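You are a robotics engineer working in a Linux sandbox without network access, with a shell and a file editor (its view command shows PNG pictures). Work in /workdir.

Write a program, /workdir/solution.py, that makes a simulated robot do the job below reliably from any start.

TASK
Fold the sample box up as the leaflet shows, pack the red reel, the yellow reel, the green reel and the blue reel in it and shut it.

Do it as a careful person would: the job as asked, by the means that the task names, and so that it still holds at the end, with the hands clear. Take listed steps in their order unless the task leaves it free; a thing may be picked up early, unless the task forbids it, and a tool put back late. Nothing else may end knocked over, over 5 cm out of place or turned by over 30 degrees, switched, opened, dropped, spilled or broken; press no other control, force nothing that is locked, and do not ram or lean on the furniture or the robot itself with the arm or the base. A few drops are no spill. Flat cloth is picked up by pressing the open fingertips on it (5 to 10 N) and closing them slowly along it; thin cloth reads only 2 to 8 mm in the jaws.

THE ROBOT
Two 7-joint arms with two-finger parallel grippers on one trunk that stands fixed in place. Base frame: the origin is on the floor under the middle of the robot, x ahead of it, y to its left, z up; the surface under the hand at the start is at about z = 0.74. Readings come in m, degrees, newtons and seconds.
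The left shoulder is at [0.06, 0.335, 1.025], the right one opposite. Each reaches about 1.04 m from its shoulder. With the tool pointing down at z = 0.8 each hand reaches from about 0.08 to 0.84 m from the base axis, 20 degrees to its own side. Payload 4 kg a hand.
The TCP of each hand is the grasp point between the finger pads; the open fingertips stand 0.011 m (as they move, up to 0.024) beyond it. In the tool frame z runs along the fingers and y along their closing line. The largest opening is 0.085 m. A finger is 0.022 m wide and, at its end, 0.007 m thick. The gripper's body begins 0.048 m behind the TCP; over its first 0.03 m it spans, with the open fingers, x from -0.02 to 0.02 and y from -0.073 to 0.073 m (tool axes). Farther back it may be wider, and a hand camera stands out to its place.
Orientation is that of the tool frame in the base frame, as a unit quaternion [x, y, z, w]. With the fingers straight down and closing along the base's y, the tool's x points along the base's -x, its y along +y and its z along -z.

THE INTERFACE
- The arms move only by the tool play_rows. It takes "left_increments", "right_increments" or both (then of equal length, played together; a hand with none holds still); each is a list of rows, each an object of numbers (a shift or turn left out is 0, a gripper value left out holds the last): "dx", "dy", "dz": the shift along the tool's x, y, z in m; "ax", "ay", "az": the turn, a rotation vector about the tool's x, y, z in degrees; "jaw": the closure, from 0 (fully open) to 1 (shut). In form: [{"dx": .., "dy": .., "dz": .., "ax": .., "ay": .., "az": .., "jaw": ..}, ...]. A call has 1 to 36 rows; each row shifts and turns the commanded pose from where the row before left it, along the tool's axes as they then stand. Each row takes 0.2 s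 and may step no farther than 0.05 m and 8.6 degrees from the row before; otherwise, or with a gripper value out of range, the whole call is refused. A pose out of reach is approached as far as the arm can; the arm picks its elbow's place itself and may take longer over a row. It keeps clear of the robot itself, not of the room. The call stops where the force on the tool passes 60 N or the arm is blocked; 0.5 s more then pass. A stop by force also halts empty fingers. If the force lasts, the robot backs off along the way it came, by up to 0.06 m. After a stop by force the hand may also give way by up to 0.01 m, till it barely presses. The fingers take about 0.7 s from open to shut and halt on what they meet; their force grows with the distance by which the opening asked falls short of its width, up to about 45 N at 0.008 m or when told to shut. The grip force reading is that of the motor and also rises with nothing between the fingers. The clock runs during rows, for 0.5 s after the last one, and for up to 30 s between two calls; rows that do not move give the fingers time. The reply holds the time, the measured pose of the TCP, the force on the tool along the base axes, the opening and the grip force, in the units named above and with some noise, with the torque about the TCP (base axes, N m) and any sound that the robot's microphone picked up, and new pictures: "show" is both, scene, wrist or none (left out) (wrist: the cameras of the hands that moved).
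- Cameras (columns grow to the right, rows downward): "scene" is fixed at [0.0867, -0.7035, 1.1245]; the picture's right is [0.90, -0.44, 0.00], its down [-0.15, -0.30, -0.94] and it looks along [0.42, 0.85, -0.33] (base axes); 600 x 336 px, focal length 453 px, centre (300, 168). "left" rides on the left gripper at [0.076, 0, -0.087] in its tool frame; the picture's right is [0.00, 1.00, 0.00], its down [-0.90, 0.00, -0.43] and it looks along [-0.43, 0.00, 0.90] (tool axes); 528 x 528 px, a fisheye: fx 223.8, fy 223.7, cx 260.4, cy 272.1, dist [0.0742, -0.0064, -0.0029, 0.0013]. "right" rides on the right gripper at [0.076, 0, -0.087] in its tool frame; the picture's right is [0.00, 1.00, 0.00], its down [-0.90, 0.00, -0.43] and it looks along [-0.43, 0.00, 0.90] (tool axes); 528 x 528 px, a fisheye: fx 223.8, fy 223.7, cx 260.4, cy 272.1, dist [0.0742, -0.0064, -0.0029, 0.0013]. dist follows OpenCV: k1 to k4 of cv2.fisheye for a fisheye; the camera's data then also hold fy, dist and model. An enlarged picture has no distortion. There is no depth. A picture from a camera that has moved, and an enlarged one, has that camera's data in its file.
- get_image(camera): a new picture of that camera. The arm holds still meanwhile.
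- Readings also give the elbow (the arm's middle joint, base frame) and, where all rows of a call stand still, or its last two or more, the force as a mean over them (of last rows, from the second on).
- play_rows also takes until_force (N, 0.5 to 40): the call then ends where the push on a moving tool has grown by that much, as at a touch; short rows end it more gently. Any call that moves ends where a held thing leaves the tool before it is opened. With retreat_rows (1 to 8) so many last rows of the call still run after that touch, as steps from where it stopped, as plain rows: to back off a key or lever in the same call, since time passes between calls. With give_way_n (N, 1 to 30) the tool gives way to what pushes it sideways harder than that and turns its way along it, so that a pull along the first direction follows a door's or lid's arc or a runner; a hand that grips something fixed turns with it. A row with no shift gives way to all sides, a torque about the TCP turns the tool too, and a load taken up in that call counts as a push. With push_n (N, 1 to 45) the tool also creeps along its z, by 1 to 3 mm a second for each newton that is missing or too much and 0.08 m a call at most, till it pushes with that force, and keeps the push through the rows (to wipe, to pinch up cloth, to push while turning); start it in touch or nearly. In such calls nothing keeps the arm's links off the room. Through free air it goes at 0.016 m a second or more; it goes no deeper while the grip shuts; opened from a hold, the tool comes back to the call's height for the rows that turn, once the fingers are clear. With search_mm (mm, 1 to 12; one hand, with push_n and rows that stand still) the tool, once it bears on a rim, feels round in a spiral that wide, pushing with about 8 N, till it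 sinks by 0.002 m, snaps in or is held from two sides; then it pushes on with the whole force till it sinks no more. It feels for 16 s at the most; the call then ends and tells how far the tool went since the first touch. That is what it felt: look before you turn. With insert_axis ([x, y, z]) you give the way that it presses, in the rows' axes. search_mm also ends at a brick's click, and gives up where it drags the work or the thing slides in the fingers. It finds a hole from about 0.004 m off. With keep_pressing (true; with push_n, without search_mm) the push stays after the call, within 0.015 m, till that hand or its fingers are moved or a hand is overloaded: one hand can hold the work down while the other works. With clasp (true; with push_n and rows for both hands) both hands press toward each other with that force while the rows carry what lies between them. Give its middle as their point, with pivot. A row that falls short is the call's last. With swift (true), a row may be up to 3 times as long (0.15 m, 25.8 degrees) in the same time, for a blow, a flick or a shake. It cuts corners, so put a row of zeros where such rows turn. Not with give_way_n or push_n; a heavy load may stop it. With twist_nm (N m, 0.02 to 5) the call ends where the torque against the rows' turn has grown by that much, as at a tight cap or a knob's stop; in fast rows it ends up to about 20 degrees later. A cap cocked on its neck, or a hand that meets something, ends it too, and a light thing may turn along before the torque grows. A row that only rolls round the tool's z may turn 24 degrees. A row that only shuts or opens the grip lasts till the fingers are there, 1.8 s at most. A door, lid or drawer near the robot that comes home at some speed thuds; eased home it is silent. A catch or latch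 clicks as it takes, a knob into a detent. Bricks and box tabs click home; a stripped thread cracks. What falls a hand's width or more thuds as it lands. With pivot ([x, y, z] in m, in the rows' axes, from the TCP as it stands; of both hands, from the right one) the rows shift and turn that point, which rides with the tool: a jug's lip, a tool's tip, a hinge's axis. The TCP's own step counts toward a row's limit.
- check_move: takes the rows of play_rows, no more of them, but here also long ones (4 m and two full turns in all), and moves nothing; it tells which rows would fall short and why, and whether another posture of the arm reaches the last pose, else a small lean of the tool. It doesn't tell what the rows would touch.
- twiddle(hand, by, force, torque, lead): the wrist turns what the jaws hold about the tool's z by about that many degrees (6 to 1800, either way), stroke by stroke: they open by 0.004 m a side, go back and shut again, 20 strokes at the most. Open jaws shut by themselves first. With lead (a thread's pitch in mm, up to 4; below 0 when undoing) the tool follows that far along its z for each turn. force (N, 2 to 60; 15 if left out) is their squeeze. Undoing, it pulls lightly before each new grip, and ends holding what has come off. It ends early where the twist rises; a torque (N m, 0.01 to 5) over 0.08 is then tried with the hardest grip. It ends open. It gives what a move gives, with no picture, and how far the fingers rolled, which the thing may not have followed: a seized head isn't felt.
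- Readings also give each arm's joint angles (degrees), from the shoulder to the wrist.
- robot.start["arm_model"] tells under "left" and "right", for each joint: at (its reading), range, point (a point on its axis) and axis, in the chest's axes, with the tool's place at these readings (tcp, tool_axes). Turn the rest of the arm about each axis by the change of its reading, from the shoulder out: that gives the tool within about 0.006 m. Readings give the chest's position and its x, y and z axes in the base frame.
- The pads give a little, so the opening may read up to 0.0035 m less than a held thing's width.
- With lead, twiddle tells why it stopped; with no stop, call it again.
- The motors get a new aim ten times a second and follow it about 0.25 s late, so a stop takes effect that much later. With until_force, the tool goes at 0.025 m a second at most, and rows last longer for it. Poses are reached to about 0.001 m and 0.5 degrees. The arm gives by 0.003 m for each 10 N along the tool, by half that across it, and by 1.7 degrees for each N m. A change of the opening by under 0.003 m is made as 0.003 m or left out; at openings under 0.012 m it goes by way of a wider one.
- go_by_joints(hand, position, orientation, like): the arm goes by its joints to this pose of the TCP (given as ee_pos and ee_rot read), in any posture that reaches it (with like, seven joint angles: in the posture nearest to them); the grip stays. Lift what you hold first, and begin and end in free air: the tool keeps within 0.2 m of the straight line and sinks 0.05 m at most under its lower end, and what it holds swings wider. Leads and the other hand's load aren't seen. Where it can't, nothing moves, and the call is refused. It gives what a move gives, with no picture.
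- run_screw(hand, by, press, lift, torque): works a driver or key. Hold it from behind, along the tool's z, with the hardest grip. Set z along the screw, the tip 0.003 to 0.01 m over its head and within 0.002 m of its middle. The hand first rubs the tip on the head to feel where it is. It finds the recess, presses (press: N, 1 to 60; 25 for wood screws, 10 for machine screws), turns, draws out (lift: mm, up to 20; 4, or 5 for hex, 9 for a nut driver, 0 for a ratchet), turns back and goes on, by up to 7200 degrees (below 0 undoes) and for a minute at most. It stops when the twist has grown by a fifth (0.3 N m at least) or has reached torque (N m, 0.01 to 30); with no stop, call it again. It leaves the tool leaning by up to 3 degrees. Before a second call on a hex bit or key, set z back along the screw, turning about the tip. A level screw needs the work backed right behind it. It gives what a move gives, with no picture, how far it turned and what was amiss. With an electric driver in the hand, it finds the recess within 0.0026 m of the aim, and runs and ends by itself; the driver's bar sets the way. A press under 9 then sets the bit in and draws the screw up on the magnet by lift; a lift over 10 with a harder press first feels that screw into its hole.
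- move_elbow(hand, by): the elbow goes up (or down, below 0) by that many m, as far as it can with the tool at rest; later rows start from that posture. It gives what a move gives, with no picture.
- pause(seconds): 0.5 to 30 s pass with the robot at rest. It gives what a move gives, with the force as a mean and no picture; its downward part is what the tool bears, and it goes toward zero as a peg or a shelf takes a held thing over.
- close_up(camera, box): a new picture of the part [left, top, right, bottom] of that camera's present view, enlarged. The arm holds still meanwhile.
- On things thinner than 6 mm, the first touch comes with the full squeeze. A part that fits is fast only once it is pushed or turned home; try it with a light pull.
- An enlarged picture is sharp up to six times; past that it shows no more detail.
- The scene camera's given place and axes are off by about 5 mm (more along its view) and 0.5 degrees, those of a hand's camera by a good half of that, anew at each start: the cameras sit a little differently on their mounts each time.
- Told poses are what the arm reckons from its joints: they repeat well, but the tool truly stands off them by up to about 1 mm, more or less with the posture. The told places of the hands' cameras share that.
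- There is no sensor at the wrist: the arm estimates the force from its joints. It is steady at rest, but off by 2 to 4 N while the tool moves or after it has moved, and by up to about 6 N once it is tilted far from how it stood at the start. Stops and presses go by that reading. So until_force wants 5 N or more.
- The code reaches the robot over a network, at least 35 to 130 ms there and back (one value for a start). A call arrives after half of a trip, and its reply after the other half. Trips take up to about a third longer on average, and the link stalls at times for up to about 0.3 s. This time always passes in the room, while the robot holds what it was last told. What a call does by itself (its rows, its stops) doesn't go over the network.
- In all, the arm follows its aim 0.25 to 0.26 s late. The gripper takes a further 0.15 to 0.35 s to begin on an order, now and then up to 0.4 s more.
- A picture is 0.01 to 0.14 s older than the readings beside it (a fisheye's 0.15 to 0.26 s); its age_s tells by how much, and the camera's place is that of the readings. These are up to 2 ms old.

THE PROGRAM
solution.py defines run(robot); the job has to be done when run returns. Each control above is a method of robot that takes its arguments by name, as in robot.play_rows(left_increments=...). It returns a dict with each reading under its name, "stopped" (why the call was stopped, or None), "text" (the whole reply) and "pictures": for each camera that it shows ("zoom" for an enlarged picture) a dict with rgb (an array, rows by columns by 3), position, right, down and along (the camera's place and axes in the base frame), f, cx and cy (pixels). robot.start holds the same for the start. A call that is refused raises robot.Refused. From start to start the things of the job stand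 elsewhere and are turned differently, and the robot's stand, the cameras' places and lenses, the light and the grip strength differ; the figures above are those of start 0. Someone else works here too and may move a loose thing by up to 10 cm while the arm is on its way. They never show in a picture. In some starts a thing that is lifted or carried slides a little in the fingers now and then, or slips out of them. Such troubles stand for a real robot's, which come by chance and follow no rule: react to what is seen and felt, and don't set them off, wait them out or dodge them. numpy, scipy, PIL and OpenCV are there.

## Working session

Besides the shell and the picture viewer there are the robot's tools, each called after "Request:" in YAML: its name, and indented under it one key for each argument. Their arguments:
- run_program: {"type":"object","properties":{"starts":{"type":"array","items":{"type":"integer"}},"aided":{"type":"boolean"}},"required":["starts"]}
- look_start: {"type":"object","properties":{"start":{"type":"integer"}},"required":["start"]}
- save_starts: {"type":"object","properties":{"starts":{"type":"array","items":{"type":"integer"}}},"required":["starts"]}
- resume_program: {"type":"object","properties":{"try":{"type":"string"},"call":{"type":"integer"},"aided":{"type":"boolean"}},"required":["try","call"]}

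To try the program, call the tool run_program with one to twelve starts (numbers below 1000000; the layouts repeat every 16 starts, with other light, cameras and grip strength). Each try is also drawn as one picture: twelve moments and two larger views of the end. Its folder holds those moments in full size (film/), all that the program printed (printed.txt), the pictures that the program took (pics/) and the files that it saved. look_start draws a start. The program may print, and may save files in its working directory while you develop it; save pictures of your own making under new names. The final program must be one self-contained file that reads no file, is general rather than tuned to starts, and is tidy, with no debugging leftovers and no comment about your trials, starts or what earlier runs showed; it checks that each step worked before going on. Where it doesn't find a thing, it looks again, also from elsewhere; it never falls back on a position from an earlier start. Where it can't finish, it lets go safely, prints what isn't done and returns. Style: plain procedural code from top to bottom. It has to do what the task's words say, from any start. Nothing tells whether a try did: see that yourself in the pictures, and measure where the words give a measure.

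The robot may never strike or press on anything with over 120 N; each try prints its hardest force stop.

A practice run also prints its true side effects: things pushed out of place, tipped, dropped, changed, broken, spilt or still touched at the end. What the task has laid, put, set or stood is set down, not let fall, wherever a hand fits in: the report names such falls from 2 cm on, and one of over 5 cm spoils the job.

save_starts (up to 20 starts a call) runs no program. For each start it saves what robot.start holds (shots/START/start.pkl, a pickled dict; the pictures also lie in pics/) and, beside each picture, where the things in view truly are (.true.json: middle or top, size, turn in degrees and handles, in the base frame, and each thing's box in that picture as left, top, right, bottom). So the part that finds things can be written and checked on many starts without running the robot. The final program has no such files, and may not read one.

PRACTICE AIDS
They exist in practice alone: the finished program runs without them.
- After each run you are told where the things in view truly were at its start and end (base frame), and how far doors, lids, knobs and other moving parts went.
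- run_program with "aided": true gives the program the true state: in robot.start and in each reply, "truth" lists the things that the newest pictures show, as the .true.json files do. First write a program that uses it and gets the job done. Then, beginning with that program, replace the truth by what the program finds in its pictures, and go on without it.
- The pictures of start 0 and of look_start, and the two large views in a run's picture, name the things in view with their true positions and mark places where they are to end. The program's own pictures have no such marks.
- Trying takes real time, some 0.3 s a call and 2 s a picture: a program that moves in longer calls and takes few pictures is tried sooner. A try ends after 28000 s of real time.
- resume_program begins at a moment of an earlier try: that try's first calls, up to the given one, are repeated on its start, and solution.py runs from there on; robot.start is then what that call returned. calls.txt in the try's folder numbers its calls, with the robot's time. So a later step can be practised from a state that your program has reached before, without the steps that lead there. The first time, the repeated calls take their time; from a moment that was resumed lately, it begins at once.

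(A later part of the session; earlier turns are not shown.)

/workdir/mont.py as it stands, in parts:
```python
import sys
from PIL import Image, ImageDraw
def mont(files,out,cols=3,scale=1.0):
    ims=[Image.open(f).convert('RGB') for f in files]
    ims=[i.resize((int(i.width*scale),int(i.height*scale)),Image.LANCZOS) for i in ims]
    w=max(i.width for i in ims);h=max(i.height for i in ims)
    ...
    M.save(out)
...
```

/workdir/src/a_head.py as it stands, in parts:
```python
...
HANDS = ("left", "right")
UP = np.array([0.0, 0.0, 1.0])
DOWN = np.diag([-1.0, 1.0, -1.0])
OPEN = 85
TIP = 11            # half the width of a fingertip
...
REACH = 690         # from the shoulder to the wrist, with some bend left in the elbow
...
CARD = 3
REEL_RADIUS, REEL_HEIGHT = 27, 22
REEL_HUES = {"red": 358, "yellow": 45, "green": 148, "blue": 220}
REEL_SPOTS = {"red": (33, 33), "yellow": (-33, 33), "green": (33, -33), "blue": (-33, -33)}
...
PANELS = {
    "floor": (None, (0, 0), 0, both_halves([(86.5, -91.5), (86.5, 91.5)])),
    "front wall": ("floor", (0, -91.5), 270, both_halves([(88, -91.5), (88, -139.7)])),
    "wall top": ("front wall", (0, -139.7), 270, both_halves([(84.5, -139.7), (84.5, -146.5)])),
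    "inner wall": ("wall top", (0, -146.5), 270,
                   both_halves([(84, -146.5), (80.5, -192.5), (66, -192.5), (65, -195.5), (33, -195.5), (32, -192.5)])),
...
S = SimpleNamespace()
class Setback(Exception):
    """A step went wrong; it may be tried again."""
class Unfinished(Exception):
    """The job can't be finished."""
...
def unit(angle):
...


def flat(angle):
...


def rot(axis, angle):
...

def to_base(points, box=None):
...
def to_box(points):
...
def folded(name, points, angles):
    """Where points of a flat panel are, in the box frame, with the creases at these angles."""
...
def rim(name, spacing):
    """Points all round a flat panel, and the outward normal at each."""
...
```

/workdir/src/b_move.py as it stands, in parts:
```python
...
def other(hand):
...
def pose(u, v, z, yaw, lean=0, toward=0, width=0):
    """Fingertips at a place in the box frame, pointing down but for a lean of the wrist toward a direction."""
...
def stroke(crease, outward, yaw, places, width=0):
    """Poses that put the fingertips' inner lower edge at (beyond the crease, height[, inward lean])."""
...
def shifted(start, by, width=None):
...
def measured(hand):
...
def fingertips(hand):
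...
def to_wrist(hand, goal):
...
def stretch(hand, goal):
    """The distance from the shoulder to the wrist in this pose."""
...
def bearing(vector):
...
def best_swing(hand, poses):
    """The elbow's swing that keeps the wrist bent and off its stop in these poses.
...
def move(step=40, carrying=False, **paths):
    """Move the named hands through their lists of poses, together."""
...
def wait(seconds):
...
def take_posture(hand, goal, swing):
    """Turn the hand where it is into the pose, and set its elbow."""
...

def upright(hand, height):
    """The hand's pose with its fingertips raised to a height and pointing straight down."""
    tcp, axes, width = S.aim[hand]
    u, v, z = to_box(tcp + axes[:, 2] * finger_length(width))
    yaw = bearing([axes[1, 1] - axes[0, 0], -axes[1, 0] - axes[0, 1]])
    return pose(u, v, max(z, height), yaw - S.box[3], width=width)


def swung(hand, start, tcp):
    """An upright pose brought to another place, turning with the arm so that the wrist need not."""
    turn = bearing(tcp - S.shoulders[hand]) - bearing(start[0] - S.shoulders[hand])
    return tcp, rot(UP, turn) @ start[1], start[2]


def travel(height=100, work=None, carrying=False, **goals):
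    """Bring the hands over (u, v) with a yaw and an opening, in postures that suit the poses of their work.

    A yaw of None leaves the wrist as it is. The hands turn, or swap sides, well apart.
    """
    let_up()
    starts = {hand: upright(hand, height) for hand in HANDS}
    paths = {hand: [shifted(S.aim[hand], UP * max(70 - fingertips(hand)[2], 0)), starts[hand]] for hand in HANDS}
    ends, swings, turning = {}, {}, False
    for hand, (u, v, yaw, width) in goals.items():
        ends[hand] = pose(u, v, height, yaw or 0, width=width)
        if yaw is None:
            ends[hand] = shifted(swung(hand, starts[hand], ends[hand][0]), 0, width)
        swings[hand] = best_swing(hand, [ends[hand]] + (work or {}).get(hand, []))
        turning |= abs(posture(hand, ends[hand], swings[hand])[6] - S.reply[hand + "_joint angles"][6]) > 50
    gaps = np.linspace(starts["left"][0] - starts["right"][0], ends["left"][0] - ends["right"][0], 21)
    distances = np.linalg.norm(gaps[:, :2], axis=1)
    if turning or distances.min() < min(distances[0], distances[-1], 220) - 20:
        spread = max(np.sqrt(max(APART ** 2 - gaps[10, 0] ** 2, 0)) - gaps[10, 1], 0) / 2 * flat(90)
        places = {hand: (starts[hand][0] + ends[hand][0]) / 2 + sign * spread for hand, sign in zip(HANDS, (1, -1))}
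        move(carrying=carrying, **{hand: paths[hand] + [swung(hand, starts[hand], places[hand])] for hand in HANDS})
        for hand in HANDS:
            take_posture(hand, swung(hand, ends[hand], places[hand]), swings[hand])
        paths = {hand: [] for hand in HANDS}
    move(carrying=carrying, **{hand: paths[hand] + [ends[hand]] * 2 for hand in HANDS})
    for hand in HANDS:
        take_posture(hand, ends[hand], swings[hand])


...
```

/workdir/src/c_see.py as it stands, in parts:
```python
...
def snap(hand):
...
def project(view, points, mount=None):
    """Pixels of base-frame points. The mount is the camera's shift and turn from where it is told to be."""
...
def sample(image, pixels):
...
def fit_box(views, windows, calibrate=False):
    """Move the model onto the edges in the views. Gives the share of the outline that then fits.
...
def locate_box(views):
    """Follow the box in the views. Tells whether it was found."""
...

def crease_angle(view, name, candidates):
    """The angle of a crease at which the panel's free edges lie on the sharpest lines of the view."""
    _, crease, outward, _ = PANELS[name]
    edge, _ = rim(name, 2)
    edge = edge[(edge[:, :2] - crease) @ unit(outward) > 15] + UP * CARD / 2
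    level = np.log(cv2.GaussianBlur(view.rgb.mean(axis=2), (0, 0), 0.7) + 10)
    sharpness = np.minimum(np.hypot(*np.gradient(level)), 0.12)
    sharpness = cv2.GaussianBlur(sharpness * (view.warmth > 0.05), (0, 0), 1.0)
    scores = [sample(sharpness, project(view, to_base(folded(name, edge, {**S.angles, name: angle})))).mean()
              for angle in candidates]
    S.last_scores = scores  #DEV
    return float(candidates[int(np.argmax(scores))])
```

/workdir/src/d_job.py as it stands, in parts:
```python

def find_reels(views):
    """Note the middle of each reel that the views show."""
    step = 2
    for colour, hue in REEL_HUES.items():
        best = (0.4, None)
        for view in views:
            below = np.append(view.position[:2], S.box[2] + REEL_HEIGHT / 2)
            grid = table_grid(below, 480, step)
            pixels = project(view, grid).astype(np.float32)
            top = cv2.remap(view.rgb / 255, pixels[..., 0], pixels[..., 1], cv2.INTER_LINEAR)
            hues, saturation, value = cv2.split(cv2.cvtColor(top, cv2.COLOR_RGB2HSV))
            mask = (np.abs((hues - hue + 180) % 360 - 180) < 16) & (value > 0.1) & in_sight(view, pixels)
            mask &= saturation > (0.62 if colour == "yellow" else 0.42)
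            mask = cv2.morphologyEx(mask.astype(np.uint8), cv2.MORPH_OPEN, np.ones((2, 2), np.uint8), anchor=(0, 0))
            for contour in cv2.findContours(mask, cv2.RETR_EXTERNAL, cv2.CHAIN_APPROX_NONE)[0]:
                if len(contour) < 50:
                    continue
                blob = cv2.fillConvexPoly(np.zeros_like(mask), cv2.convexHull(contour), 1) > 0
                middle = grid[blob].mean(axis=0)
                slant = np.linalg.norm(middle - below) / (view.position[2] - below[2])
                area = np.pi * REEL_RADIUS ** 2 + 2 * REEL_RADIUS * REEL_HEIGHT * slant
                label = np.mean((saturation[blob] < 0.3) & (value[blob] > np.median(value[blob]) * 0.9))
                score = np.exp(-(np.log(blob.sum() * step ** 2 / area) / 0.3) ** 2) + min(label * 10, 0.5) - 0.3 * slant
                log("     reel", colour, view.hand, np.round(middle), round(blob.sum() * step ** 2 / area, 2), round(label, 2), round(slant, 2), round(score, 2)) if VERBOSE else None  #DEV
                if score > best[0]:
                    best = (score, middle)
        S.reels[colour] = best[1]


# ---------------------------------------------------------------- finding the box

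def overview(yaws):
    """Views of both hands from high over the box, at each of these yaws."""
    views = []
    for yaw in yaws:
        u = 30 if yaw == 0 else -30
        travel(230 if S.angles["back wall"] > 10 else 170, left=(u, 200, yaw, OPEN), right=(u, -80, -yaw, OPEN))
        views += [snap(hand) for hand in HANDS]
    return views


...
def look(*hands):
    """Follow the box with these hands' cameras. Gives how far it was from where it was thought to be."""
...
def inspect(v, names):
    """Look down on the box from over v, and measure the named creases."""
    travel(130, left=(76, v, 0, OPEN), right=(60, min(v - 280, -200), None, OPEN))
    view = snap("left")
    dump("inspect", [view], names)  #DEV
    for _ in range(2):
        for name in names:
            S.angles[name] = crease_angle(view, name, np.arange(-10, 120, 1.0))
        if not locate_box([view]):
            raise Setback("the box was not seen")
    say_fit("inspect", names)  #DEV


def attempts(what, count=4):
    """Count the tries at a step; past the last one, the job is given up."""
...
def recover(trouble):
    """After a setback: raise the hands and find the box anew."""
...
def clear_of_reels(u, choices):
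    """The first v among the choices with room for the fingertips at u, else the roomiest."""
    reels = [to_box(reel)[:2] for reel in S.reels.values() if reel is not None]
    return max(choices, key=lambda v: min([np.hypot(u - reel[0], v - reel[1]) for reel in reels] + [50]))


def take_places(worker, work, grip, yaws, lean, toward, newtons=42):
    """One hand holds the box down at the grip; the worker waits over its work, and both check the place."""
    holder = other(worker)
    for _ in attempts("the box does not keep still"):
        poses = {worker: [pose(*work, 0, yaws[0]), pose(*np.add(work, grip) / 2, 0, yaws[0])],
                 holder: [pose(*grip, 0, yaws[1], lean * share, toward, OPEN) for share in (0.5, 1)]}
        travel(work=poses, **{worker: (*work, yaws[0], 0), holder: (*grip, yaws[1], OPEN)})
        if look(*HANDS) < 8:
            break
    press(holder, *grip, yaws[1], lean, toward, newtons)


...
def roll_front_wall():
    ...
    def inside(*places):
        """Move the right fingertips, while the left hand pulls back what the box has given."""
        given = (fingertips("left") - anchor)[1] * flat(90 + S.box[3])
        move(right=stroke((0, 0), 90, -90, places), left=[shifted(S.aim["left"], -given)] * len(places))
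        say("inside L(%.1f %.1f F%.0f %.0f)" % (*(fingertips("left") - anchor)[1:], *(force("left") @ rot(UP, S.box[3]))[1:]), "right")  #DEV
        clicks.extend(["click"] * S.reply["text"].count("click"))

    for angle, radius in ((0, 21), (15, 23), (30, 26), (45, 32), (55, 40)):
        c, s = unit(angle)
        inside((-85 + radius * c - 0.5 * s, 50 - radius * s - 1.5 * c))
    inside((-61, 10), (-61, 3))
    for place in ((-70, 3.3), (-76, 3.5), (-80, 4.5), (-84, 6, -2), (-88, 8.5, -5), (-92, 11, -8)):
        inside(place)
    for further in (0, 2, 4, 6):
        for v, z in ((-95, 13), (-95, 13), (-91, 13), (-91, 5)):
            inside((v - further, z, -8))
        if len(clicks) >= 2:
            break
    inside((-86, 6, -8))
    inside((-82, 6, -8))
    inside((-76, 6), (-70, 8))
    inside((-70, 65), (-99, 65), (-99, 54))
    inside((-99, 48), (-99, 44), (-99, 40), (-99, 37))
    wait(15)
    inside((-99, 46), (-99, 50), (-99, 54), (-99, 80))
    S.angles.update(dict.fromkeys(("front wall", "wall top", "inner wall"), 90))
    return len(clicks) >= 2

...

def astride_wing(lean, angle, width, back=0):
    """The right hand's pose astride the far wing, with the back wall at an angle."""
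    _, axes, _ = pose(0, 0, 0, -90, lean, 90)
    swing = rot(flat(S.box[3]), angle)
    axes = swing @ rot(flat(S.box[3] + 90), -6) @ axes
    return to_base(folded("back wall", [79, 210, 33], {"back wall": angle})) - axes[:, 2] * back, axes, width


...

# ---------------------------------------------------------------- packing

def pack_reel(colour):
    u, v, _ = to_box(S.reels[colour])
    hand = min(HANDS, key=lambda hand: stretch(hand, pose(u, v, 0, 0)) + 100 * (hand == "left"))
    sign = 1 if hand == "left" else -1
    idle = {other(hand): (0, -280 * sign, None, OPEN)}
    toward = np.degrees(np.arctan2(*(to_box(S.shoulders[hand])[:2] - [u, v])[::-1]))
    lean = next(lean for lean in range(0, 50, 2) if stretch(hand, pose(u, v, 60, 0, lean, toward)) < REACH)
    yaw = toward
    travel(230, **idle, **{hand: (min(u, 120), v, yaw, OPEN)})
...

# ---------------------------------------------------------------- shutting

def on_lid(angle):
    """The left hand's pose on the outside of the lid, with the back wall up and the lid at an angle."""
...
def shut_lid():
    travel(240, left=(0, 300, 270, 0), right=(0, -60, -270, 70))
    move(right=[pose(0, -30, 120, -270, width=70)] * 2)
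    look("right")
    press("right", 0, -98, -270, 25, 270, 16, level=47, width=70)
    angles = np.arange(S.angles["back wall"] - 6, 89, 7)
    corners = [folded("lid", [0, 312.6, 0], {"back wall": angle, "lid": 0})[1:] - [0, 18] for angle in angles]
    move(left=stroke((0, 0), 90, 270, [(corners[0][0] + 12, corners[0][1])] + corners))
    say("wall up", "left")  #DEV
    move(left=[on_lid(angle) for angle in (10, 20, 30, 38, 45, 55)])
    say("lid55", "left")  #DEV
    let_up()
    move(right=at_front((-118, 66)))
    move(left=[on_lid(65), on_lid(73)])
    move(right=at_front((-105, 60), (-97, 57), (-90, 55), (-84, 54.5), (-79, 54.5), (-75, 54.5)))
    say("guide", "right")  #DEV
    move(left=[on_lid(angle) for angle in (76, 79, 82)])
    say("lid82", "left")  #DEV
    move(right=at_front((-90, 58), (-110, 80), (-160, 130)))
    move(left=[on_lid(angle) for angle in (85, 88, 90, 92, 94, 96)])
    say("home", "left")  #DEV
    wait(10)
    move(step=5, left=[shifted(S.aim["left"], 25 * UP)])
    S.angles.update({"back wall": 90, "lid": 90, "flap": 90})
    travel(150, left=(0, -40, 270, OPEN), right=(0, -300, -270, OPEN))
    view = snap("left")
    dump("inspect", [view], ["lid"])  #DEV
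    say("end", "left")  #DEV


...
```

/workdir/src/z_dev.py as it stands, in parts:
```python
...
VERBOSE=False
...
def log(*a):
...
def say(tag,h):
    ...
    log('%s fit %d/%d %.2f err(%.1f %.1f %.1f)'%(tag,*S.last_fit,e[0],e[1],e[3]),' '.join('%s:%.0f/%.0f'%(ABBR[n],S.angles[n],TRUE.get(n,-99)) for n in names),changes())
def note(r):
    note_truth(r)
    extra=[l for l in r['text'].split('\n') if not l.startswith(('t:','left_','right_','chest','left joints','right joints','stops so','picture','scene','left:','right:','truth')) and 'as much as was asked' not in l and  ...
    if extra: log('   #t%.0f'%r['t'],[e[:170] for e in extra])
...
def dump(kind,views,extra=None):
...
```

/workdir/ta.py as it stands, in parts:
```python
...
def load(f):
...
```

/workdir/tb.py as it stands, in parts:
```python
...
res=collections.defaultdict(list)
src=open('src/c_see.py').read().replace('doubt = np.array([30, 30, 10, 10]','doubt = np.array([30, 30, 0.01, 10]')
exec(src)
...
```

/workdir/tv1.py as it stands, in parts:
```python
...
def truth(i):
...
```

```bash
cd /workdir; ./lg | grep -v reached
```

```text
== fold_front_wall t=262
look fit 298/298 0.66 err(-0.2 -0.8 0.2)   box(366 -55 741 9) FS=92 FBE=87 NBE=88 FFE=87 NS=92 NFE=88
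press L(-0.4 44.7 6.6) F(1 4 46) j6=45 sw=66
crack R(0.0 -190.6 34.6) F(0 -9 2) j6=38 sw=28 IW=20 WT=23
up R(0.1 -113.0 91.7) F(-1 -2 0) j6=48 sw=29 FFE=89 IW=14 WT=17 FW=70
roll R(0.5 -62.9 61.6) F(-0 -2 5) j6=45 sw=30 IW=19 WT=58 NFE=90 FW=90
inside L(0.0 0.0 F2 45) R(0.0 -53.7 50.0) F(0 -2 6) j6=44 sw=30 IW=16 WT=79
inside L(0.0 0.0 F2 45) R(0.4 -51.9 44.2) F(-1 -1 5) j6=43 sw=30 WT=91
inside L(0.0 0.0 F2 45) R(0.4 -51.4 38.1) F(-1 1 6) j6=42 sw=30 IW=19 WT=99
inside L(0.0 0.0 F2 45) R(0.4 -49.6 28.6) F(-1 2 5) j6=41 sw=29 IW=33
inside L(-0.1 0.0 F2 45) R(-0.4 -49.7 18.1) F(-1 3 5) j6=39 sw=29 IW=45
inside L(-0.0 0.0 F2 45) R(-0.3 -48.6 3.4) F(1 3 1) j6=37 sw=28 IW=51
inside L(-0.1 0.0 F2 45) R(-0.5 -54.9 3.2) F(0 8 -1) j6=36 sw=28 IW=60 FW=89
inside L(-0.2 0.0 F1 45) R(-0.6 -55.9 3.2) F(0 15 -1) j6=36 sw=28 IW=62 WT=97
inside L(-1.4 -0.2 F1 45) R(-0.9 -58.5 3.9) F(-2 16 -2) j6=35 sw=28 IW=71 WT=91
inside L(-1.9 -0.2 F-3 43) R(-0.6 -65.1 5.4) F(-2 13 -0) j6=38 sw=28 box(366 -57 741 9) IW=91 WT=78
inside L(-2.0 0.0 F-8 42) R(-0.7 -70.0 7.3) F(-0 11 -2) j6=40 sw=27 IW=104 WT=71
inside L(-2.1 0.1 F-12 40) R(-0.2 -74.6 8.2) F(-0 12 -2) j6=43 sw=26 IW=109
inside L(-2.1 0.2 F-16 40) R(-0.3 -74.6 8.5) F(-0 16 -7) j6=43 sw=26
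inside L(-2.0 0.2 F-20 38) R(-0.5 -74.5 8.5) F(-1 17 -6) j6=43 sw=26
inside L(-1.3 0.3 F-21 38) R(-0.6 -73.9 9.2) F(-1 12 -4) j6=43 sw=26
inside L(0.2 0.1 F-22 37) R(0.1 -73.6 6.2) F(-2 11 6) j6=43 sw=26 IW=100 WT=80
   #t303 ['heard: click, click']
inside L(0.4 0.5 F-22 38) R(0.0 -73.5 8.7) F(0 20 -9) j6=42 sw=26 box(366 -56 743 9)
inside L(0.4 0.6 F-22 38) R(-0.1 -73.5 8.8) F(-1 21 -9) j6=42 sw=26
inside L(0.5 0.5 F-22 38) R(-0.2 -73.4 8.9) F(-1 16 -8) j6=43 sw=26
inside L(0.5 -0.0 F-20 38) R(0.0 -73.2 6.3) F(-4 14 5) j6=43 sw=26 box(365 -56 741 9)
inside L(0.7 -0.0 F-19 38) R(0.1 -72.8 4.9) F(-2 5 2) j6=44 sw=27
inside L(1.2 0.2 F-16 39) R(-0.2 -71.5 4.7) F(-2 2 0) j6=44 sw=27
inside L(1.6 0.0 F-12 40) R(0.1 -59.2 8.1) F(-2 1 0) j6=37 sw=28 IW=99
inside L(1.7 0.0 F-9 41) R(-0.2 -88.0 53.8) F(-0 -0 1) j6=42 sw=29
inside L(1.8 0.0 F-5 42) R(0.2 -87.2 50.3) F(-7 -2 34) j6=42 sw=29 IW=88 WT=91 FW=90
inside L(2.5 -0.4 F0 44) R(0.5 -88.2 80.4) F(0 -0 0) j6=46 sw=29 box(366 -54 741 9)
inspect fit 128/191 0.63 err(-1.6 1.7 -0.4) FW:97/89 
== pull_lid_in t=335
== fold_lid_parts t=335
look fit 347/406 1.05 err(-1.0 0.4 -0.5)  
press R(-49.4 249.7 3.8) F(-1 -4 39) j6=47 sw=24
crack L(120.2 249.3 28.9) F(15 2 8) j6=37 sw=24 FWG=46
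bend160 L(66.8 248.8 12.3) F(1 1 6) j6=31 sw=22 FWG=159
 rel L(116.6 249.7 75.8) F(0 -0 -1) j6=46 sw=26 FWG=95
look fit 509/526 0.88 err(-0.1 -1.0 -0.0)  
press L(50.1 204.2 2.9) F(-3 3 40) j6=39 sw=28
crack R(-124.2 205.1 23.2) F(-21 -3 7) j6=49 sw=29 NWG=36
bend160 R(-65.9 206.1 12.5) F(-3 1 6) j6=49 sw=29 NWG=159
 rel R(-116.9 205.0 75.4) F(-1 -0 -0) j6=54 sw=28 NWG=96
look fit 210/224 0.60 err(0.3 -1.1 -0.2)  
press R(0.2 205.6 4.8) F(-3 -1 40) j6=28 sw=-3
crack L(-1.3 341.7 23.9) F(-0 3 0) j6=16 sw=9 box(367 -56 742 9) FLAP=63
bend125 L(0.5 308.5 25.4) F(-2 4 3) j6=18 sw=10 FLAP=122
 rel L(0.9 347.7 75.4) F(-0 0 -1) j6=28 sw=11 FLAP=72
inspect fit 184/187 0.66 err(-0.8 1.1 0.2) FWG:94/95 NWG:99/96 FLAP:75/72 
== fold_back_wall t=490
   #t509 ['left hand out of reach, approached as far as the arm can: row 4 (row 4: the arm would meet the other arm; short by 0.011 m and 1.0 degrees)', 'right hand out of reach, approached as far as the arm can: row 4 (row 4: the arm would meet the other arm; short by 0.021 m and 2.0 degrees)', 'stopped in row 4 (left hand): the arm was blocked (arm near the other arm); the commanded pose is now the measured one']
```

```bash
cd /workdir && python - <<'E'
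s=open('src/d_job.py').read()
a=s.index('def astride_wing('); b=s.index('# ---------------------------------------------------------------- packing')
s=s[:a]+'''def astride_wing(sign, angle, width, back=0):
    """The left hand's pose astride a wing, with the back wall at an angle."""
    axes = rot(flat(S.box[3]), angle) @ rot(flat(S.box[3] + 90), -6 * sign) @ pose(0, 0, 0, 90, 30, 90)[1]
    return to_base(folded("back wall", [79 * sign, 220, 32], {"back wall": angle})) - axes[:, 2] * back, axes, width


def behind_lid(angle, gap=0):
    """The left hand's pose behind the flap's crease, with the back wall at an angle and the lid in line with it."""
    _, v, z = folded("back wall", [0, 312.6, 0], {"back wall": angle})
    return stroke((0, 0), 90, 270, [(v + gap, z - 18)])[0]


def lift_lid(sign):
    """Pinch a wing and lift the lid by it. A push would start the lid's own crease instead of the back wall's."""
    move(left=[astride_wing(sign, 0, 40, back) for back in (70, 30, 0, 0)])
    move(left=[astride_wing(sign, 0, 0)])
    say("pinch", "left")  #DEV
    if not 1 < measured("left")[2] < 6:
        raise Setback("the wing is not in the fingers")
    move(left=[astride_wing(sign, angle, 0) for angle in (3, 7, 12, 18, 25, 32, 39, 46, 53, 60, 60)])
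    say("swing", "left")  #DEV
    wait(10)
    move(left=[astride_wing(sign, angle, 0) for angle in (53, 46, 39, 32)])
    move(left=[astride_wing(sign, 32, 30)] * 4 + [astride_wing(sign, 32, 30, 70)])
    S.angles["back wall"] = 20
    say("open", "left")  #DEV


def raise_back_wall():
    sign = 1 if stretch("left", astride_wing(1, 60, 0)) < REACH else -1
    grip, yaw = (-35 * sign, -20), 90 - 90 * sign
    if S.angles["back wall"] < 12:
        take_places("left", (79 * sign, 220), grip, (90, yaw), 10, yaw + 180, 35,
                    [astride_wing(sign, angle, 0) for angle in (0, 20, 40, 60)])
        lift_lid(sign)
        inspect(180, ["back wall"])
    angles = np.linspace(S.angles["back wall"] - 5, 91, 12)
    take_places("left", (0, 350), grip, (270, yaw), 10, yaw + 180, 35, [behind_lid(angle) for angle in angles[::2]])
    move(left=[behind_lid(angles[0], 25)] + [behind_lid(angle) for angle in angles])
    say("wall up", "left")  #DEV
    wait(10)
    move(left=[behind_lid(angle) for angle in np.linspace(91, 30, 9)] + [behind_lid(30, 25)])
    S.angles["back wall"] = 38
    say(" rel", "left")  #DEV


def fold_back_wall():
    raise_back_wall()
    inspect(180, ["back wall"])


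'''+s[b:]
s=s.replace('''def take_places(worker, work, grip, yaws, lean, toward, newtons=42):''','''def take_places(worker, work, grip, yaws, lean, toward, newtons=42, path=None):''')
s=s.replace('''poses = {worker: [pose(*work, 0, yaws[0]), pose''','''poses = {worker: path or [pose(*work, 0, yaws[0]), pose''')
s=s.replace('''        travel(work=poses, **{worker''','''        travel(safe_height(), poses, **{worker''')
s=s.replace('''    travel(130, left=(76, v, 0, OPEN)''','''    travel(safe_height() + 30, left=(76, v, 0, OPEN)''')
s=s.replace('''        travel(230 if S.angles["back wall"] > 10 else 170, left''','''        travel(max(safe_height(), 170), left''')
s=s.replace('''def overview(yaws):''','''def safe_height():
    """How high the fingertips must be to pass over the box as it stands."""
    return max(100, 40 + max(folded(name, rim(name, 50)[0], S.angles)[:, 2].max() for name in PANELS))


def overview(yaws):''')
s=s.replace('''        given = (fingertips("left") - anchor)[1] * flat(90 + S.box[3])
        move(right=stroke((0, 0), 90, -90, places), left=[shifted(S.aim["left"], -given)] * len(places))''','''        given = (fingertips("left") - anchor)[1]
        back = (np.clip(given, -1.5, 1.5) - given) * flat(90 + S.box[3])
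        move(right=stroke((0, 0), 90, -90, places), left=[shifted(S.aim["left"], back)] * len(places))''')
s=s.replace('''        for v, z in ((-95, 13), (-95, 13), (-91, 13), (-91, 5)):
            inside((v - further, z, -8))
        if len(clicks) >= 2:
            break
    inside((-86, 6, -8))
''','''        for v, z in ((-95, 13), (-91, 13), (-91, 5)):
            inside((v - further, z, -8))
        inside(*[(-86, 6, -8)] * 4)
        if len(clicks) >= 2:
            break
''')
open('src/d_job.py','w').write(s)
s=open('src/c_see.py').read()
a=s.index('def crease_angle(')
s=s[:a]+'''def crease_angle(view, name, candidates):
    """The angle of a crease at which the free edges that it carries lie on the sharpest lines of the view."""
    edges = {}
    for panel in ("far wing", "near wing", "flap") if name in ("back wall", "lid") else (name,):
        _, crease, outward, _ = PANELS[panel]
        edge, _ = rim(panel, 2)
        edges[panel] = edge[(edge[:, :2] - crease) @ unit(outward) > 15] + UP * CARD / 2
    level = np.log(cv2.GaussianBlur(view.rgb.mean(axis=2), (0, 0), 0.7) + 10)
    sharpness = np.minimum(np.hypot(*np.gradient(level)), 0.12)
    sharpness = cv2.GaussianBlur(sharpness * (view.warmth > 0.05), (0, 0), 1.0)

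    def score(angle):
        points = np.concatenate([folded(panel, edge, {**S.angles, name: angle}) for panel, edge in edges.items()])
        return sample(sharpness, project(view, to_base(points))).mean()

    return float(max(candidates, key=score))
'''
open('src/c_see.py','w').write(s)
s=open('src/b_move.py').read()
s=s.replace('''    paths = {hand: [shifted(S.aim[hand], UP * max(70 - fingertips(hand)[2], 0)), starts[hand]] for hand in HANDS}''','''    paths = {hand: [shifted(S.aim[hand], UP * max(height - 30 - fingertips(hand)[2], 0)), starts[hand]]
             for hand in HANDS}''')
open('src/b_move.py','w').write(s)
E
./mk2 dev from=055:fold_back_wall until=fold_back_wall; head -3 runs/055_start0/calls.txt
```

```text
/workdir/runs/055_start0 resume at call [['213', '490.5', 's', 'go_by_joints'], ['214', '490.6', 's', 'get_image']]
1 3.1 s play_rows
2 5.2 s go_by_joints
3 5.3 s get_image
```

Request:
resume_program:
  try: "055_start0"
  call: 214
  aided: true

```text
start 0: the program ran to its end; ended at 615 s after 39 calls; force stops 0; side effects: none; picture: runs/056_start0/film.png
truly, at the start (base frame, m): sample box middle [0.367, -0.054, 0.741], turned 9.0 degrees; red reel middle [0.508, 0.183, 0.751], turned 90.0 degrees; sample box inside top [0.366, -0.052, 0.743], turned 9.0 degrees; yellow reel middle [0.581, 0.046, 0.751], turned -98.0 degrees; green reel middle [0.58, -0.049, 0.751], turned 155.0 degrees; blue reel middle [0.583, -0.174, 0.751], turned 90.0 degrees; sample box right back ear middle [0.457, 0.078, 0.741], turned to 0.0 degrees (shut 90.0, open 0.0); sample box right lid wing middle [0.428, 0.189, 0.741], turned to 0.0 degrees (shut 90.0, open 0.0); sample box right front ear middle [0.495, -0.152, 0.741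], turned to -0.0 degrees (shut 90.0, open 0.0); sample box inner wall middle [0.394, -0.222, 0.741], turned to 0.0 degrees (shut 90.0, open 0.0); sample box wall top middle [0.39, -0.195, 0.741], turned to -0.0 degrees (shut 90.0, open 0.0); sample box front wall middle [0.385, -0.168, 0.741], turned to -0.0 degrees (shut 90.0, open 0.0); sample box right side middle [0.476, -0.036, 0.741], turned to 0.0 degrees (shut 90.0, open 0.0); sample box lid middle [0.33, 0.169, 0.741], turned to 0.0 degrees (shut 90.0, open 0.0); sample box back wall middle [0.348, 0.06, 0.741], turned to -0.0 degrees (shut 90.0, open 0.0); box leaflet middle [0.768, 0.021, 0.873], turned -93.0 degrees
truly, at the end (base frame, m): sample box middle [0.364, -0.063, 0.742], turned 9.0 degrees; red reel middle [0.508, 0.183, 0.751], turned 90.0 degrees; sample box inside top [0.364, -0.062, 0.743], turned 9.0 degrees; yellow reel middle [0.581, 0.046, 0.751], turned -98.0 degrees; green reel middle [0.58, -0.049, 0.751], turned 155.0 degrees; blue reel middle [0.583, -0.174, 0.751], turned 90.0 degrees; sample box lid flap middle [0.323, 0.198, 0.889], turned to 72.7 degrees (shut 90.0, open 0.0); sample box right lid wing middle [0.414, 0.139, 0.837], turned to 95.3 degrees (shut 90.0, open 0.0); sample box lid middle [0.333, 0.135, 0.82], turned to -0.5 degrees (shut 90.0, open 0.0); sample box left lid wing middle [0.255, 0.115, 0.837], turned to 95.4 degrees (shut 90.0, open 0.0); sample box wall top middle [0.378, -0.151, 0.789], turned to 94.9 degrees (shut 90.0, open 0.0); sample box right back ear middle [0.409, 0.034, 0.765], turned to 87.2 degrees (shut 90.0, open 0.0); sample box front wall middle [0.378, -0.154, 0.766], turned to 89.4 degrees (shut 90.0, open 0.0); sample box back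 wall middle [0.347, 0.046, 0.756], turned to 36.0 degrees (shut 90.0, open 0.0); sample box inner wall middle [0.377, -0.147, 0.765], turned to 84.2 degrees (shut 90.0, open 0.0); alcohol bottle middle [0.325, -0.345, 0.783], turned -90.0 degrees
truly, parts that move: sample box right back ear turns from 90 (shut) to 0 (open) degrees: 0 at the start, 0 to 88.3 on the way, 87.2 at the end; sample box right lid wing turns from 90 (shut) to 0 (open) degrees: 0 at the start, 0 to 159.7 on the way, 95.3 at the end; sample box right front ear turns from 90 (shut) to 0 (open) degrees: -0 at the start, -0 to 90.1 on the way, 89.6 at the end; sample box inner wall turns from 90 (shut) to 0 (open) degrees: 0 at the start, 0 to 108.8 on the way, 84.2 at the end; sample box wall top turns from 90 (shut) to 0 (open) degrees: -0 at the start, -0 to 99 on the way, 94.9 at the end; sample box front wall turns from 90 (shut) to 0 (open) degrees: -0 at the start, -0 to 90.5 on the way, 89.4 at the end; sample box right side turns from 90 (shut) to 0 (open) degrees: 0 at the start, 0 to 91.9 on the way, 91.1 at the end; sample box lid turns from 90 (shut) to 0 (open) degrees: 0 at the start, -1.1 to 10 on the way, -0.5 at the end
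```

```bash
cd /workdir; ./lg | grep -v reached
```

```text
== fold_back_wall t=491
look fit 331/366 0.64 err(-0.8 -1.3 -0.1)   box(367 -56 742 9) WT=92 FW=89 IW=88 FFE=90 FWG=95 NFE=90 FLAP=72 FS=91 NS=91 NBE=88
press R(-35.2 -21.2 6.3) F(0 0 36) j6=28 sw=19 WT=95 IW=84
pinch L(80.5 208.2 11.9) F(-1 1 1) j6=32 sw=62 w3
swing L(81.3 141.8 107.9) F(-1 2 -3) j6=98 sw=47 w3 LID=2 FBE=88
open L(74.7 183.0 142.2) F(0 -1 -0) j6=70 sw=50 w30 LID=-1 BW=22
   #t541 ['stopped in row 2 (right hand): the held thing left the tool; the commanded pose is now the measured one']
inspect fit 267/269 0.33 err(-0.2 -1.1 0.3) BW:22/22  box(366 -60 742 9) FBE=87 NWG=96
look fit 313/331 0.40 err(-0.8 -1.0 -0.2)  
press R(-35.8 -19.8 5.9) F(1 2 36) j6=27 sw=18
wall up L(-0.2 100.2 205.0) F(-0 2 -0) j6=66 sw=22 LID=10 BW=84
 rel L(0.4 319.6 93.3) F(-1 1 0) j6=35 sw=15 LID=-0
inspect fit 255/263 0.32 err(-0.5 -2.5 0.1) BW:35/36  box(364 -63 742 9) BW=36
```

```bash
cd /workdir; sed -i 's/grip, yaw = (-35 \* sign, -20), 90 - 90 \* sign/grip, yaw = (-35 * sign, 0), 90 - 90 * sign/' src/d_job.py; python - <<'E'
exec(open('/workdir/tv1.py').read().split("if __name__")[0])
exec(open('/workdir/src/b_move.py').read())
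S.shoulders={'left':np.array([60,335,1025.]),'right':np.array([60,-335,1025.])}
for i in range(16):
    T=truth(i); b=T['sample box']; S.box=np.array([b['centre'][0]*1000,b['centre'][1]*1000,740,b['yaw']])
    s='%2d'%i
    for c in REEL_HUES:
        t=T.get(c+' reel')
        if t is None: s+=' %s ?'%c; continue
        p=to_box(np.array(t['centre'])*1000); r=[stretch(h,pose(*p[:2],0,0)) for h in HANDS]
        s+=' %s(%3.0f %4.0f)%s%.0f'%(c[0],p[0],p[1],'LR'[int(np.argmin(r))],min(r)/10)
    t=T.get('box leaflet')
    if t: s+=' leaf(%.0f %.0f) %.0f %s'%(*to_box(np.array(t['centre'])*1000)[:2],t['yaw']-b['yaw'],t['size'] if i==0 else '')
    print(s)
E
```

```text
 0 r(176  212)L48 y(227   65)L60 g(211  -28)R60 b(195 -152)R55 leaf(408 11) -102 [0.42, 0.193, 0.265]
 1 r(202  272)L63 y(202  170)L63 g(209   44)L66 b(237  -41)R65
 2 r(211  223)L54 y(273  134)L62 g(251  -37)R62 b(213 -181)R52
 3 r(267  139)L62 y(244  -23)L68 g(252 -155)R70 b(241 -303)R68
 4 r(227  202)L54 y(329  171)L64 g(249   80)L63 b(221  -79)R60
 5 r(249  140)L54 y(209   45)L57 g(199  -34)R60 b(183 -165)R56
 6 r(194  181)L60 y(177  307)L57 g(202   74)R61 b(216  -65)R54
 7 r(222  197)L58 y(236  116)L61 g(233   14)R64 b(206 -154)R52
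 8 r(283  212)L60 y(185 -222)R53 g(234   -3)R64 b(207  -82)R58
 9 r(316  101)L62 y(269  -64)L71 g(245 -148)R72 b(183 -242)R68
10 r(239  234)L57 y(257  139)L62 g(245  -23)R71 b(205 -105)R65
11 r(184  279)L62 y(276  158)L72 g(187 -103)R56 b(362 -117)R71
12 r(181  172)L78 y(238   40)L86 g(227 -153)R77 b(205  -52)R79
13 r(214  331)L58 y(229  175)L62 g( 92  371)L46 b(265   84)R65
14 r(268  335)L67 y(212  148)L62 g(208   49)L64 b(196  -52)R60
15 r(267  153)L67 y(329 -195)R61 g(345   -4)R70 b(208  -72)R54
```

```bash
cd /workdir && ls shots/4/pics; python mont.py pics/m.png 4 0.75 $(for i in 3 4 8 9 11 12 14 15; do echo shots/$i/pics/000_right.png; done)
```

```text
000_left.json
000_left.png
000_left.true.json
000_right.json
000_right.png
000_right.true.json
000_scene.json
000_scene.png
000_scene.true.json
```

View /workdir/pics/m.png

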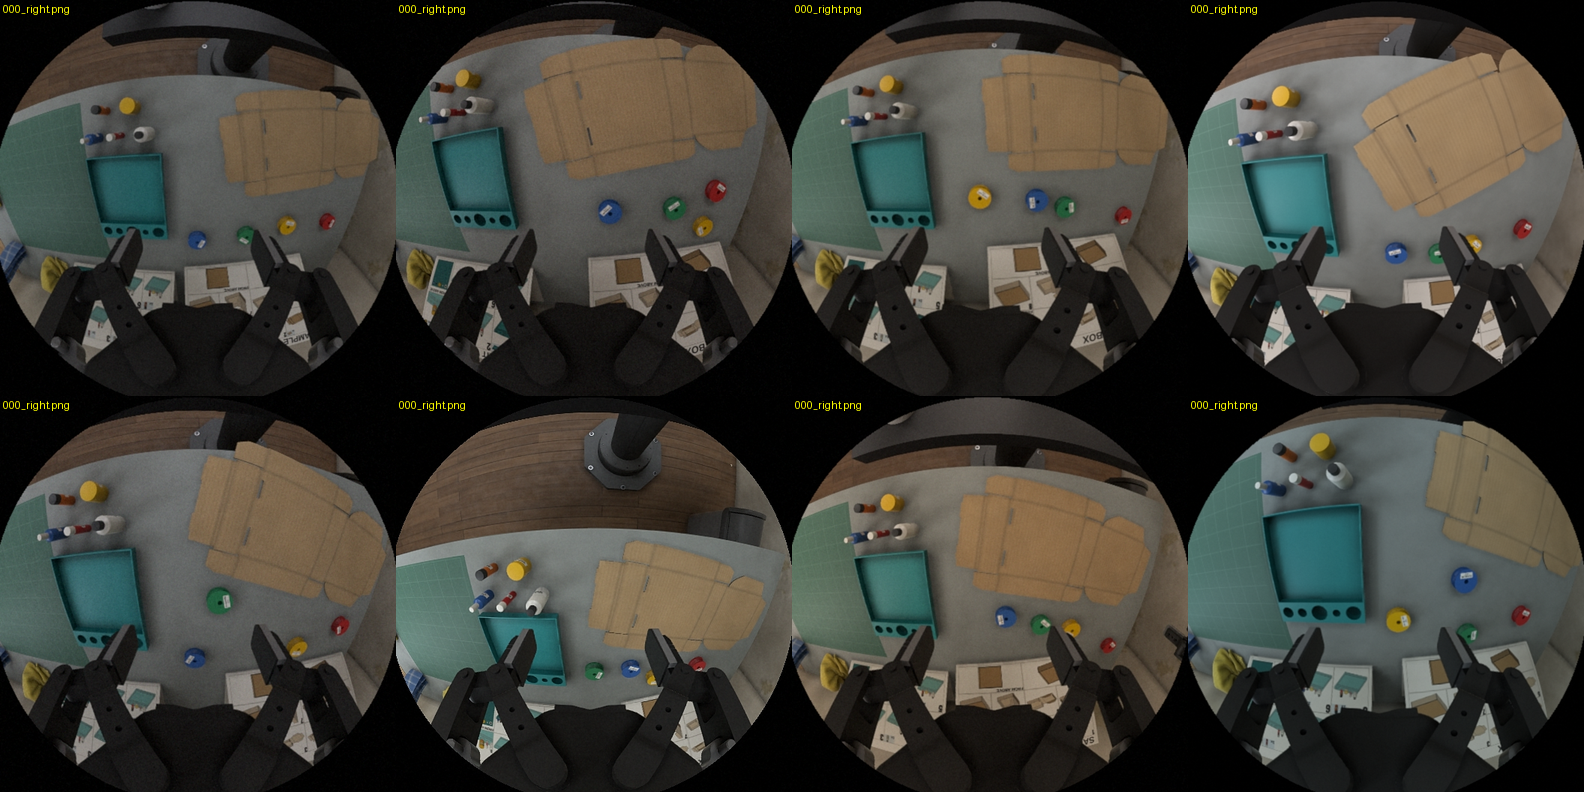

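```bash
cd /workdir && python - <<'E'
s=open('src/d_job.py').read()
# reels
a=s.index('def find_reels(views):'); b=s.index('# ---------------------------------------------------------------- finding the box')
fr=s[a:b]; s=s[:a].rstrip('\n')+'\n\n'+s[b:] if a>2 else '\n\n'+s[b:]
fr=fr.replace('"""Note the middle of each reel that the views show."""\n    step = 2','"""The middle of each reel that the views show, by colour."""\n    step, reels = 2, {}')
fr=fr.replace('        best = (0.4, None)\n','        best = 0.4\n').replace('''                if score > best[0]:
                    best = (score, middle)
        S.reels[colour] = best[1]
''','''                if score > best:
                    best, reels[colour] = score, middle
    return reels
''')
open('src/c_see.py','a').write('\n\n'+fr.rstrip('\n')+'\n')
s=s.replace("            find_reels(views)\n","            S.reels = find_reels(views)\n            say_reels(S.reels)  #DEV\n")
s=s.replace("for reel in S.reels.values() if reel is not None]","for reel in S.reels.values()]")
a=s.index('def pack_reel(colour):'); b=s.index('# ---------------------------------------------------------------- shutting')
s=s[:a]+'''def look_for_reel(colour):
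    """Look over the table, from one place after another, till the reel is seen."""
    for u, yaw in ((100, 180), (0, 0), (170, 140), (-60, 180)):
        travel(max(safe_height(), 200), left=(u, 190, yaw, OPEN), right=(u, -110, -yaw, OPEN))
        views = [snap(hand) for hand in HANDS]
        dump("reels", views, colour)  #DEV
        locate_box(views)
        found = find_reels(views)
        say_reels(found)  #DEV
        S.reels.update(found)
        if colour in found:
            return
    raise Unfinished(f"the {colour} reel was not found")


def is_packed(colour):
    return np.abs(to_box(S.reels[colour])[:2]).max() < 52


def at_reel(u, v, z, toward, lean, width=2 * REEL_RADIUS):
    """The pose with the fingers round a reel whose underside is at z, leaning away from the hand's camera."""
    return pose(u, v, z + 3 + TIP * unit(lean)[1], toward, lean, toward, width)


def pick_reel(colour):
    """Take the reel in the nearer hand. Gives the hand, the direction of its lean, and the lean."""
    u, v, _ = to_box(S.reels[colour])
    hand = min(HANDS, key=lambda hand: stretch(hand, pose(u, v, 0, 0)))
    toward = bearing(to_box(S.shoulders[hand]) - [u, v, 0])
    least = int(np.interp(u, [190, 240], [0, 12]))
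    lean = next((lean for lean in range(least, 40) if stretch(hand, at_reel(u, v, 75, toward, lean)) < REACH + 10), 40)
    travel(safe_height(), {hand: [at_reel(u, v, 0, toward, lean)]},
           **{hand: (min(u, 110), v, toward, 72), other(hand): (0, 330 if hand == "right" else -330, None, OPEN)})
    move(**{hand: [at_reel(u, v, 75, toward, lean, 72)] * 3})
    view = snap(hand)
    dump("reel", [view], colour)  #DEV
    found = find_reels([view])
    say_reels(found)  #DEV
    if colour not in found or np.linalg.norm(found[colour] - S.reels[colour]) > 25:
        raise Setback(f"the {colour} reel is not where it was")
    S.reels[colour] = found[colour]
    u, v, _ = to_box(found[colour])
    grip = at_reel(u, v, CARD * is_packed(colour), toward, lean)
    move(step=25, **{hand: [shifted(grip, z * UP, 72) for z in (40, 0, 0)]})
    move(**{hand: [shifted(grip, 0, 40)]})
    say("grip %s lean%d" % (colour, lean), hand)  #DEV
    check_hold(hand)
    return hand, toward, lean


def check_hold(hand):
    if abs(measured(hand)[2] - 2 * REEL_RADIUS) > 5:
        raise Setback("the reel is not in the fingers")


def carry(hand, poses):
    move(step=25, carrying=True, **{hand: [shifted(goal, 0, 40) for goal in poses]})
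    say("carry", hand)  #DEV
    check_hold(hand)


def pack_reel(colour):
    """Carry the reel low, round the raised lid and over the side, and set it down with the fingers across its corner."""
    hand, toward, lean = pick_reel(colour)
    u, v, _ = to_box(S.reels[colour])
    sign, entry = np.sign(u), np.clip(v, -30, 10)
    route = [(u, v), (sign * max(abs(u), 175), v), (sign * 175, entry)]
    carry(hand, [at_reel(*place, 30, toward, lean) for place in route])
    if look(*HANDS) > 15:
        carry(hand, [at_reel(sign * 175, entry, 30, toward, lean)])
    inward, kept = bearing(-np.array(REEL_SPOTS[colour])), min(lean, 15)
    spot = np.array(REEL_SPOTS[colour]) * (1 + kept / 170)
    down = at_reel(*spot, CARD + 0.5 + REEL_RADIUS * unit(lean - kept)[1], inward, kept)
    carry(hand, [at_reel(sign * 135, entry, 62, toward, lean), at_reel(sign * 30, 0, 64, toward, kept),
                 at_reel(0, 0, 64, toward, 0), at_reel(0, 0, 32 + 0.4 * lean, toward, 0)])
    turned = at_reel(0, 0, 32 + 0.4 * lean, inward, 0)
    take_posture(hand, turned, best_swing(hand, [turned, down]))
    check_hold(hand)
    carry(hand, [shifted(down, z * UP) for z in (28, 8, 0, 0)])
    move(**{hand: [shifted(down, 0, 66)]})
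    move(**{hand: [shifted(down, 60 * UP, 66), at_reel(0, 0, 110, inward, 0, OPEN), at_reel(0, 0, 110, inward, 0, OPEN)]})
    view = snap(hand)
    dump("packed", [view], colour)  #DEV
    found = find_reels([view])
    say_reels(found)  #DEV
    if not locate_box([view]) or colour not in found:
        raise Setback(f"the {colour} reel is not seen in the box")
    S.reels[colour] = found[colour]


def pack_reels():
    for colour in REEL_SPOTS:
        for attempt in attempts(f"the {colour} reel is not packed", 6):
            try:
                if attempt or colour == "red" or colour not in S.reels:
                    look_for_reel(colour)
                if not is_packed(colour):
                    pack_reel(colour)
            except Setback as trouble:
                recover(trouble)
                continue
            if is_packed(colour):
                break


'''+s[b:]
s=s.replace('''    travel(240, left=(0, 300, 270, 0), right=(0, -60, -270, 70))
''','''    angles = np.linspace(S.angles["back wall"] - 5, 89, 9)
    work = {"left": [behind_lid(angle) for angle in angles[::2]] + [on_lid(angle) for angle in (30, 60, 90)],
            "right": [pose(0, -98, 47, 90, lean, 270) for lean in (12, 25)]}
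    travel(safe_height(), work, left=(0, 330, 270, 0), right=(0, -60, 90, 70))
''')
s=s.replace('''    angles = np.arange(S.angles["back wall"] - 6, 89, 7)
    corners = [folded("lid", [0, 312.6, 0], {"back wall": angle, "lid": 0})[1:] - [0, 18] for angle in angles]
    move(left=stroke((0, 0), 90, 270, [(corners[0][0] + 12, corners[0][1])] + corners))
''','''    move(left=[behind_lid(angles[0], 25)] + [behind_lid(angle) for angle in angles])
''').replace("-270","90")
s=s.replace('''    travel(150, left=(0, -40, 270, OPEN), right=(0, -300, 90, OPEN))
''','''    travel(150, left=(76, 0, 0, OPEN), right=(0, -300, None, OPEN))
''')
open('src/d_job.py','w').write(s)

s=open('src/b_move.py').read()
s=s.replace('''def swung(hand, start, tcp):''','''def within_reach(hand, tcp):
    """The place, or one nearer to the shoulder, that an upright hand can get to."""
    line = to_wrist(hand, (tcp, DOWN))
    level = np.hypot(*line[:2])
    return tcp - line * [1, 1, 0] / level * max(level - np.sqrt((REACH + 20) ** 2 - line[2] ** 2), 0)


def swung(hand, start, tcp):''')
s=s.replace('''    turn = bearing(tcp - S.shoulders[hand]) - bearing(start[0] - S.shoulders[hand])
    return tcp, rot''','''    turn = bearing(tcp - S.shoulders[hand]) - bearing(start[0] - S.shoulders[hand])
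    return within_reach(hand, tcp), rot''')
s=s.replace('''    return pose(u, v, max(z, height), yaw - S.box[3], width=width)
''','''    tcp, axes, width = pose(u, v, max(z, height), yaw - S.box[3], width=width)
    return within_reach(hand, tcp), axes, width
''')
s=s.replace('''        if yaw is None:
            ends[hand] = shifted(swung(hand, starts[hand], ends[hand][0]), 0, width)
''','''        ends[hand] = shifted(swung(hand, starts[hand] if yaw is None else ends[hand], ends[hand][0]), 0, width)
''')
a=s.index('def upright(hand, height):'); b=s.index('def within_reach('); c=s.index('def swung(')
s=s[:a]+s[b:c]+s[a:b]+s[c:]
s=s.replace("work=None, carrying=False, **goals","work=None, **goals").replace("move(carrying=carrying, **{hand: paths","move(**{hand: paths")
open('src/b_move.py','w').write(s)
s=open('src/z_dev.py').read()
s=s.replace("def note(r):","""def say_reels(found):
    log('   reels',' '.join('%s(%.0f %.0f)'%(c[0],*to_box(p)[:2])+('e(%.1f %.1f)'%tuple(p[:2]-1000*np.array(THINGS[c+' reel']['centre'][:2])) if c+' reel' in THINGS else '') for c,p in found.items()))
def note(r):""")
open('src/z_dev.py','w').write(s)
E
./mk2 dev from=055:fold_back_wall; head -12 src/d_job.py; python - <<'E'
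exec(open('/workdir/ta.py').read()); VERBOSE=False
for f in sorted(glob.glob('runs/05[12]*/d001_survey.pkl')):
    d,views=load(f); S.box[2]=740; S.mounts={h:np.zeros(6) for h in HANDS}; fit_box(views,(12,6,3),True)
    r=find_reels(views)
    print(f[5:17],{c:np.round(p[:2]-1000*np.array(d['things'][c+' reel']['centre'][:2]),1).tolist() for c,p in r.items()})
E
```

```text
/workdir/runs/055_start0 resume at call [['213', '490.5', 's', 'go_by_joints'], ['214', '490.6', 's', 'get_image']]


# ---------------------------------------------------------------- finding the box

def safe_height():
    """How high the fingertips must be to pass over the box as it stands."""
    return max(100, 40 + max(folded(name, rim(name, 50)[0], S.angles)[:, 2].max() for name in PANELS))


def overview(yaws):
    """Views of both hands from high over the box, at each of these yaws."""
    views = []
051_start0/d {'red': [-2.0, -2.3], 'green': [-1.3, -3.5], 'blue': [-1.5, -2.6]}
051_start12/ {'red': [1.0, -2.9], 'green': [0.3, -3.6], 'blue': [0.2, -2.7]}
051_start3/d {'red': [-2.1, -2.9], 'yellow': [0.4, -1.9], 'green': [-3.4, -1.6]}
051_start9/d {'red': [-2.2, -1.7], 'yellow': [0.6, 1.2], 'green': [1.5, 0.2], 'blue': [0.3, -0.6]}
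052_start0/d {'red': [-2.3, -2.0], 'green': [-1.5, -3.8], 'blue': [-1.9, -2.8]}
052_start7/d {'red': [-2.4, -1.9], 'yellow': [-0.5, -1.9], 'green': [-1.6, -3.9], 'blue': [-1.2, -3.3]}
```

```bash
cd /workdir && python - <<'E'
s=open('src/c_see.py').read()
s=s.replace("np.ones((2, 2), np.uint8), anchor=(0, 0))","np.ones((3, 3), np.uint8))")
open('src/c_see.py','w').write(s)
s=open('src/d_job.py').read()
s=s.replace('''        u = 30 if yaw == 0 else -30
        travel(max(safe_height(), 170), left=(u, 200, yaw, OPEN), right=(u, -80, -yaw, OPEN))''','''        travel(max(safe_height(), 170), left=(30, 200, yaw, OPEN), right=(30, -80, yaw, OPEN))''')
s=s.replace("right=(u, -110, -yaw, OPEN))","right=(u, -110, -yaw, OPEN))")
open('src/d_job.py','w').write(s)
E
./mk2 dev from=055:fold_back_wall
```

```text
/workdir/runs/055_start0 resume at call [['213', '490.5', 's', 'go_by_joints'], ['214', '490.6', 's', 'get_image']]
```

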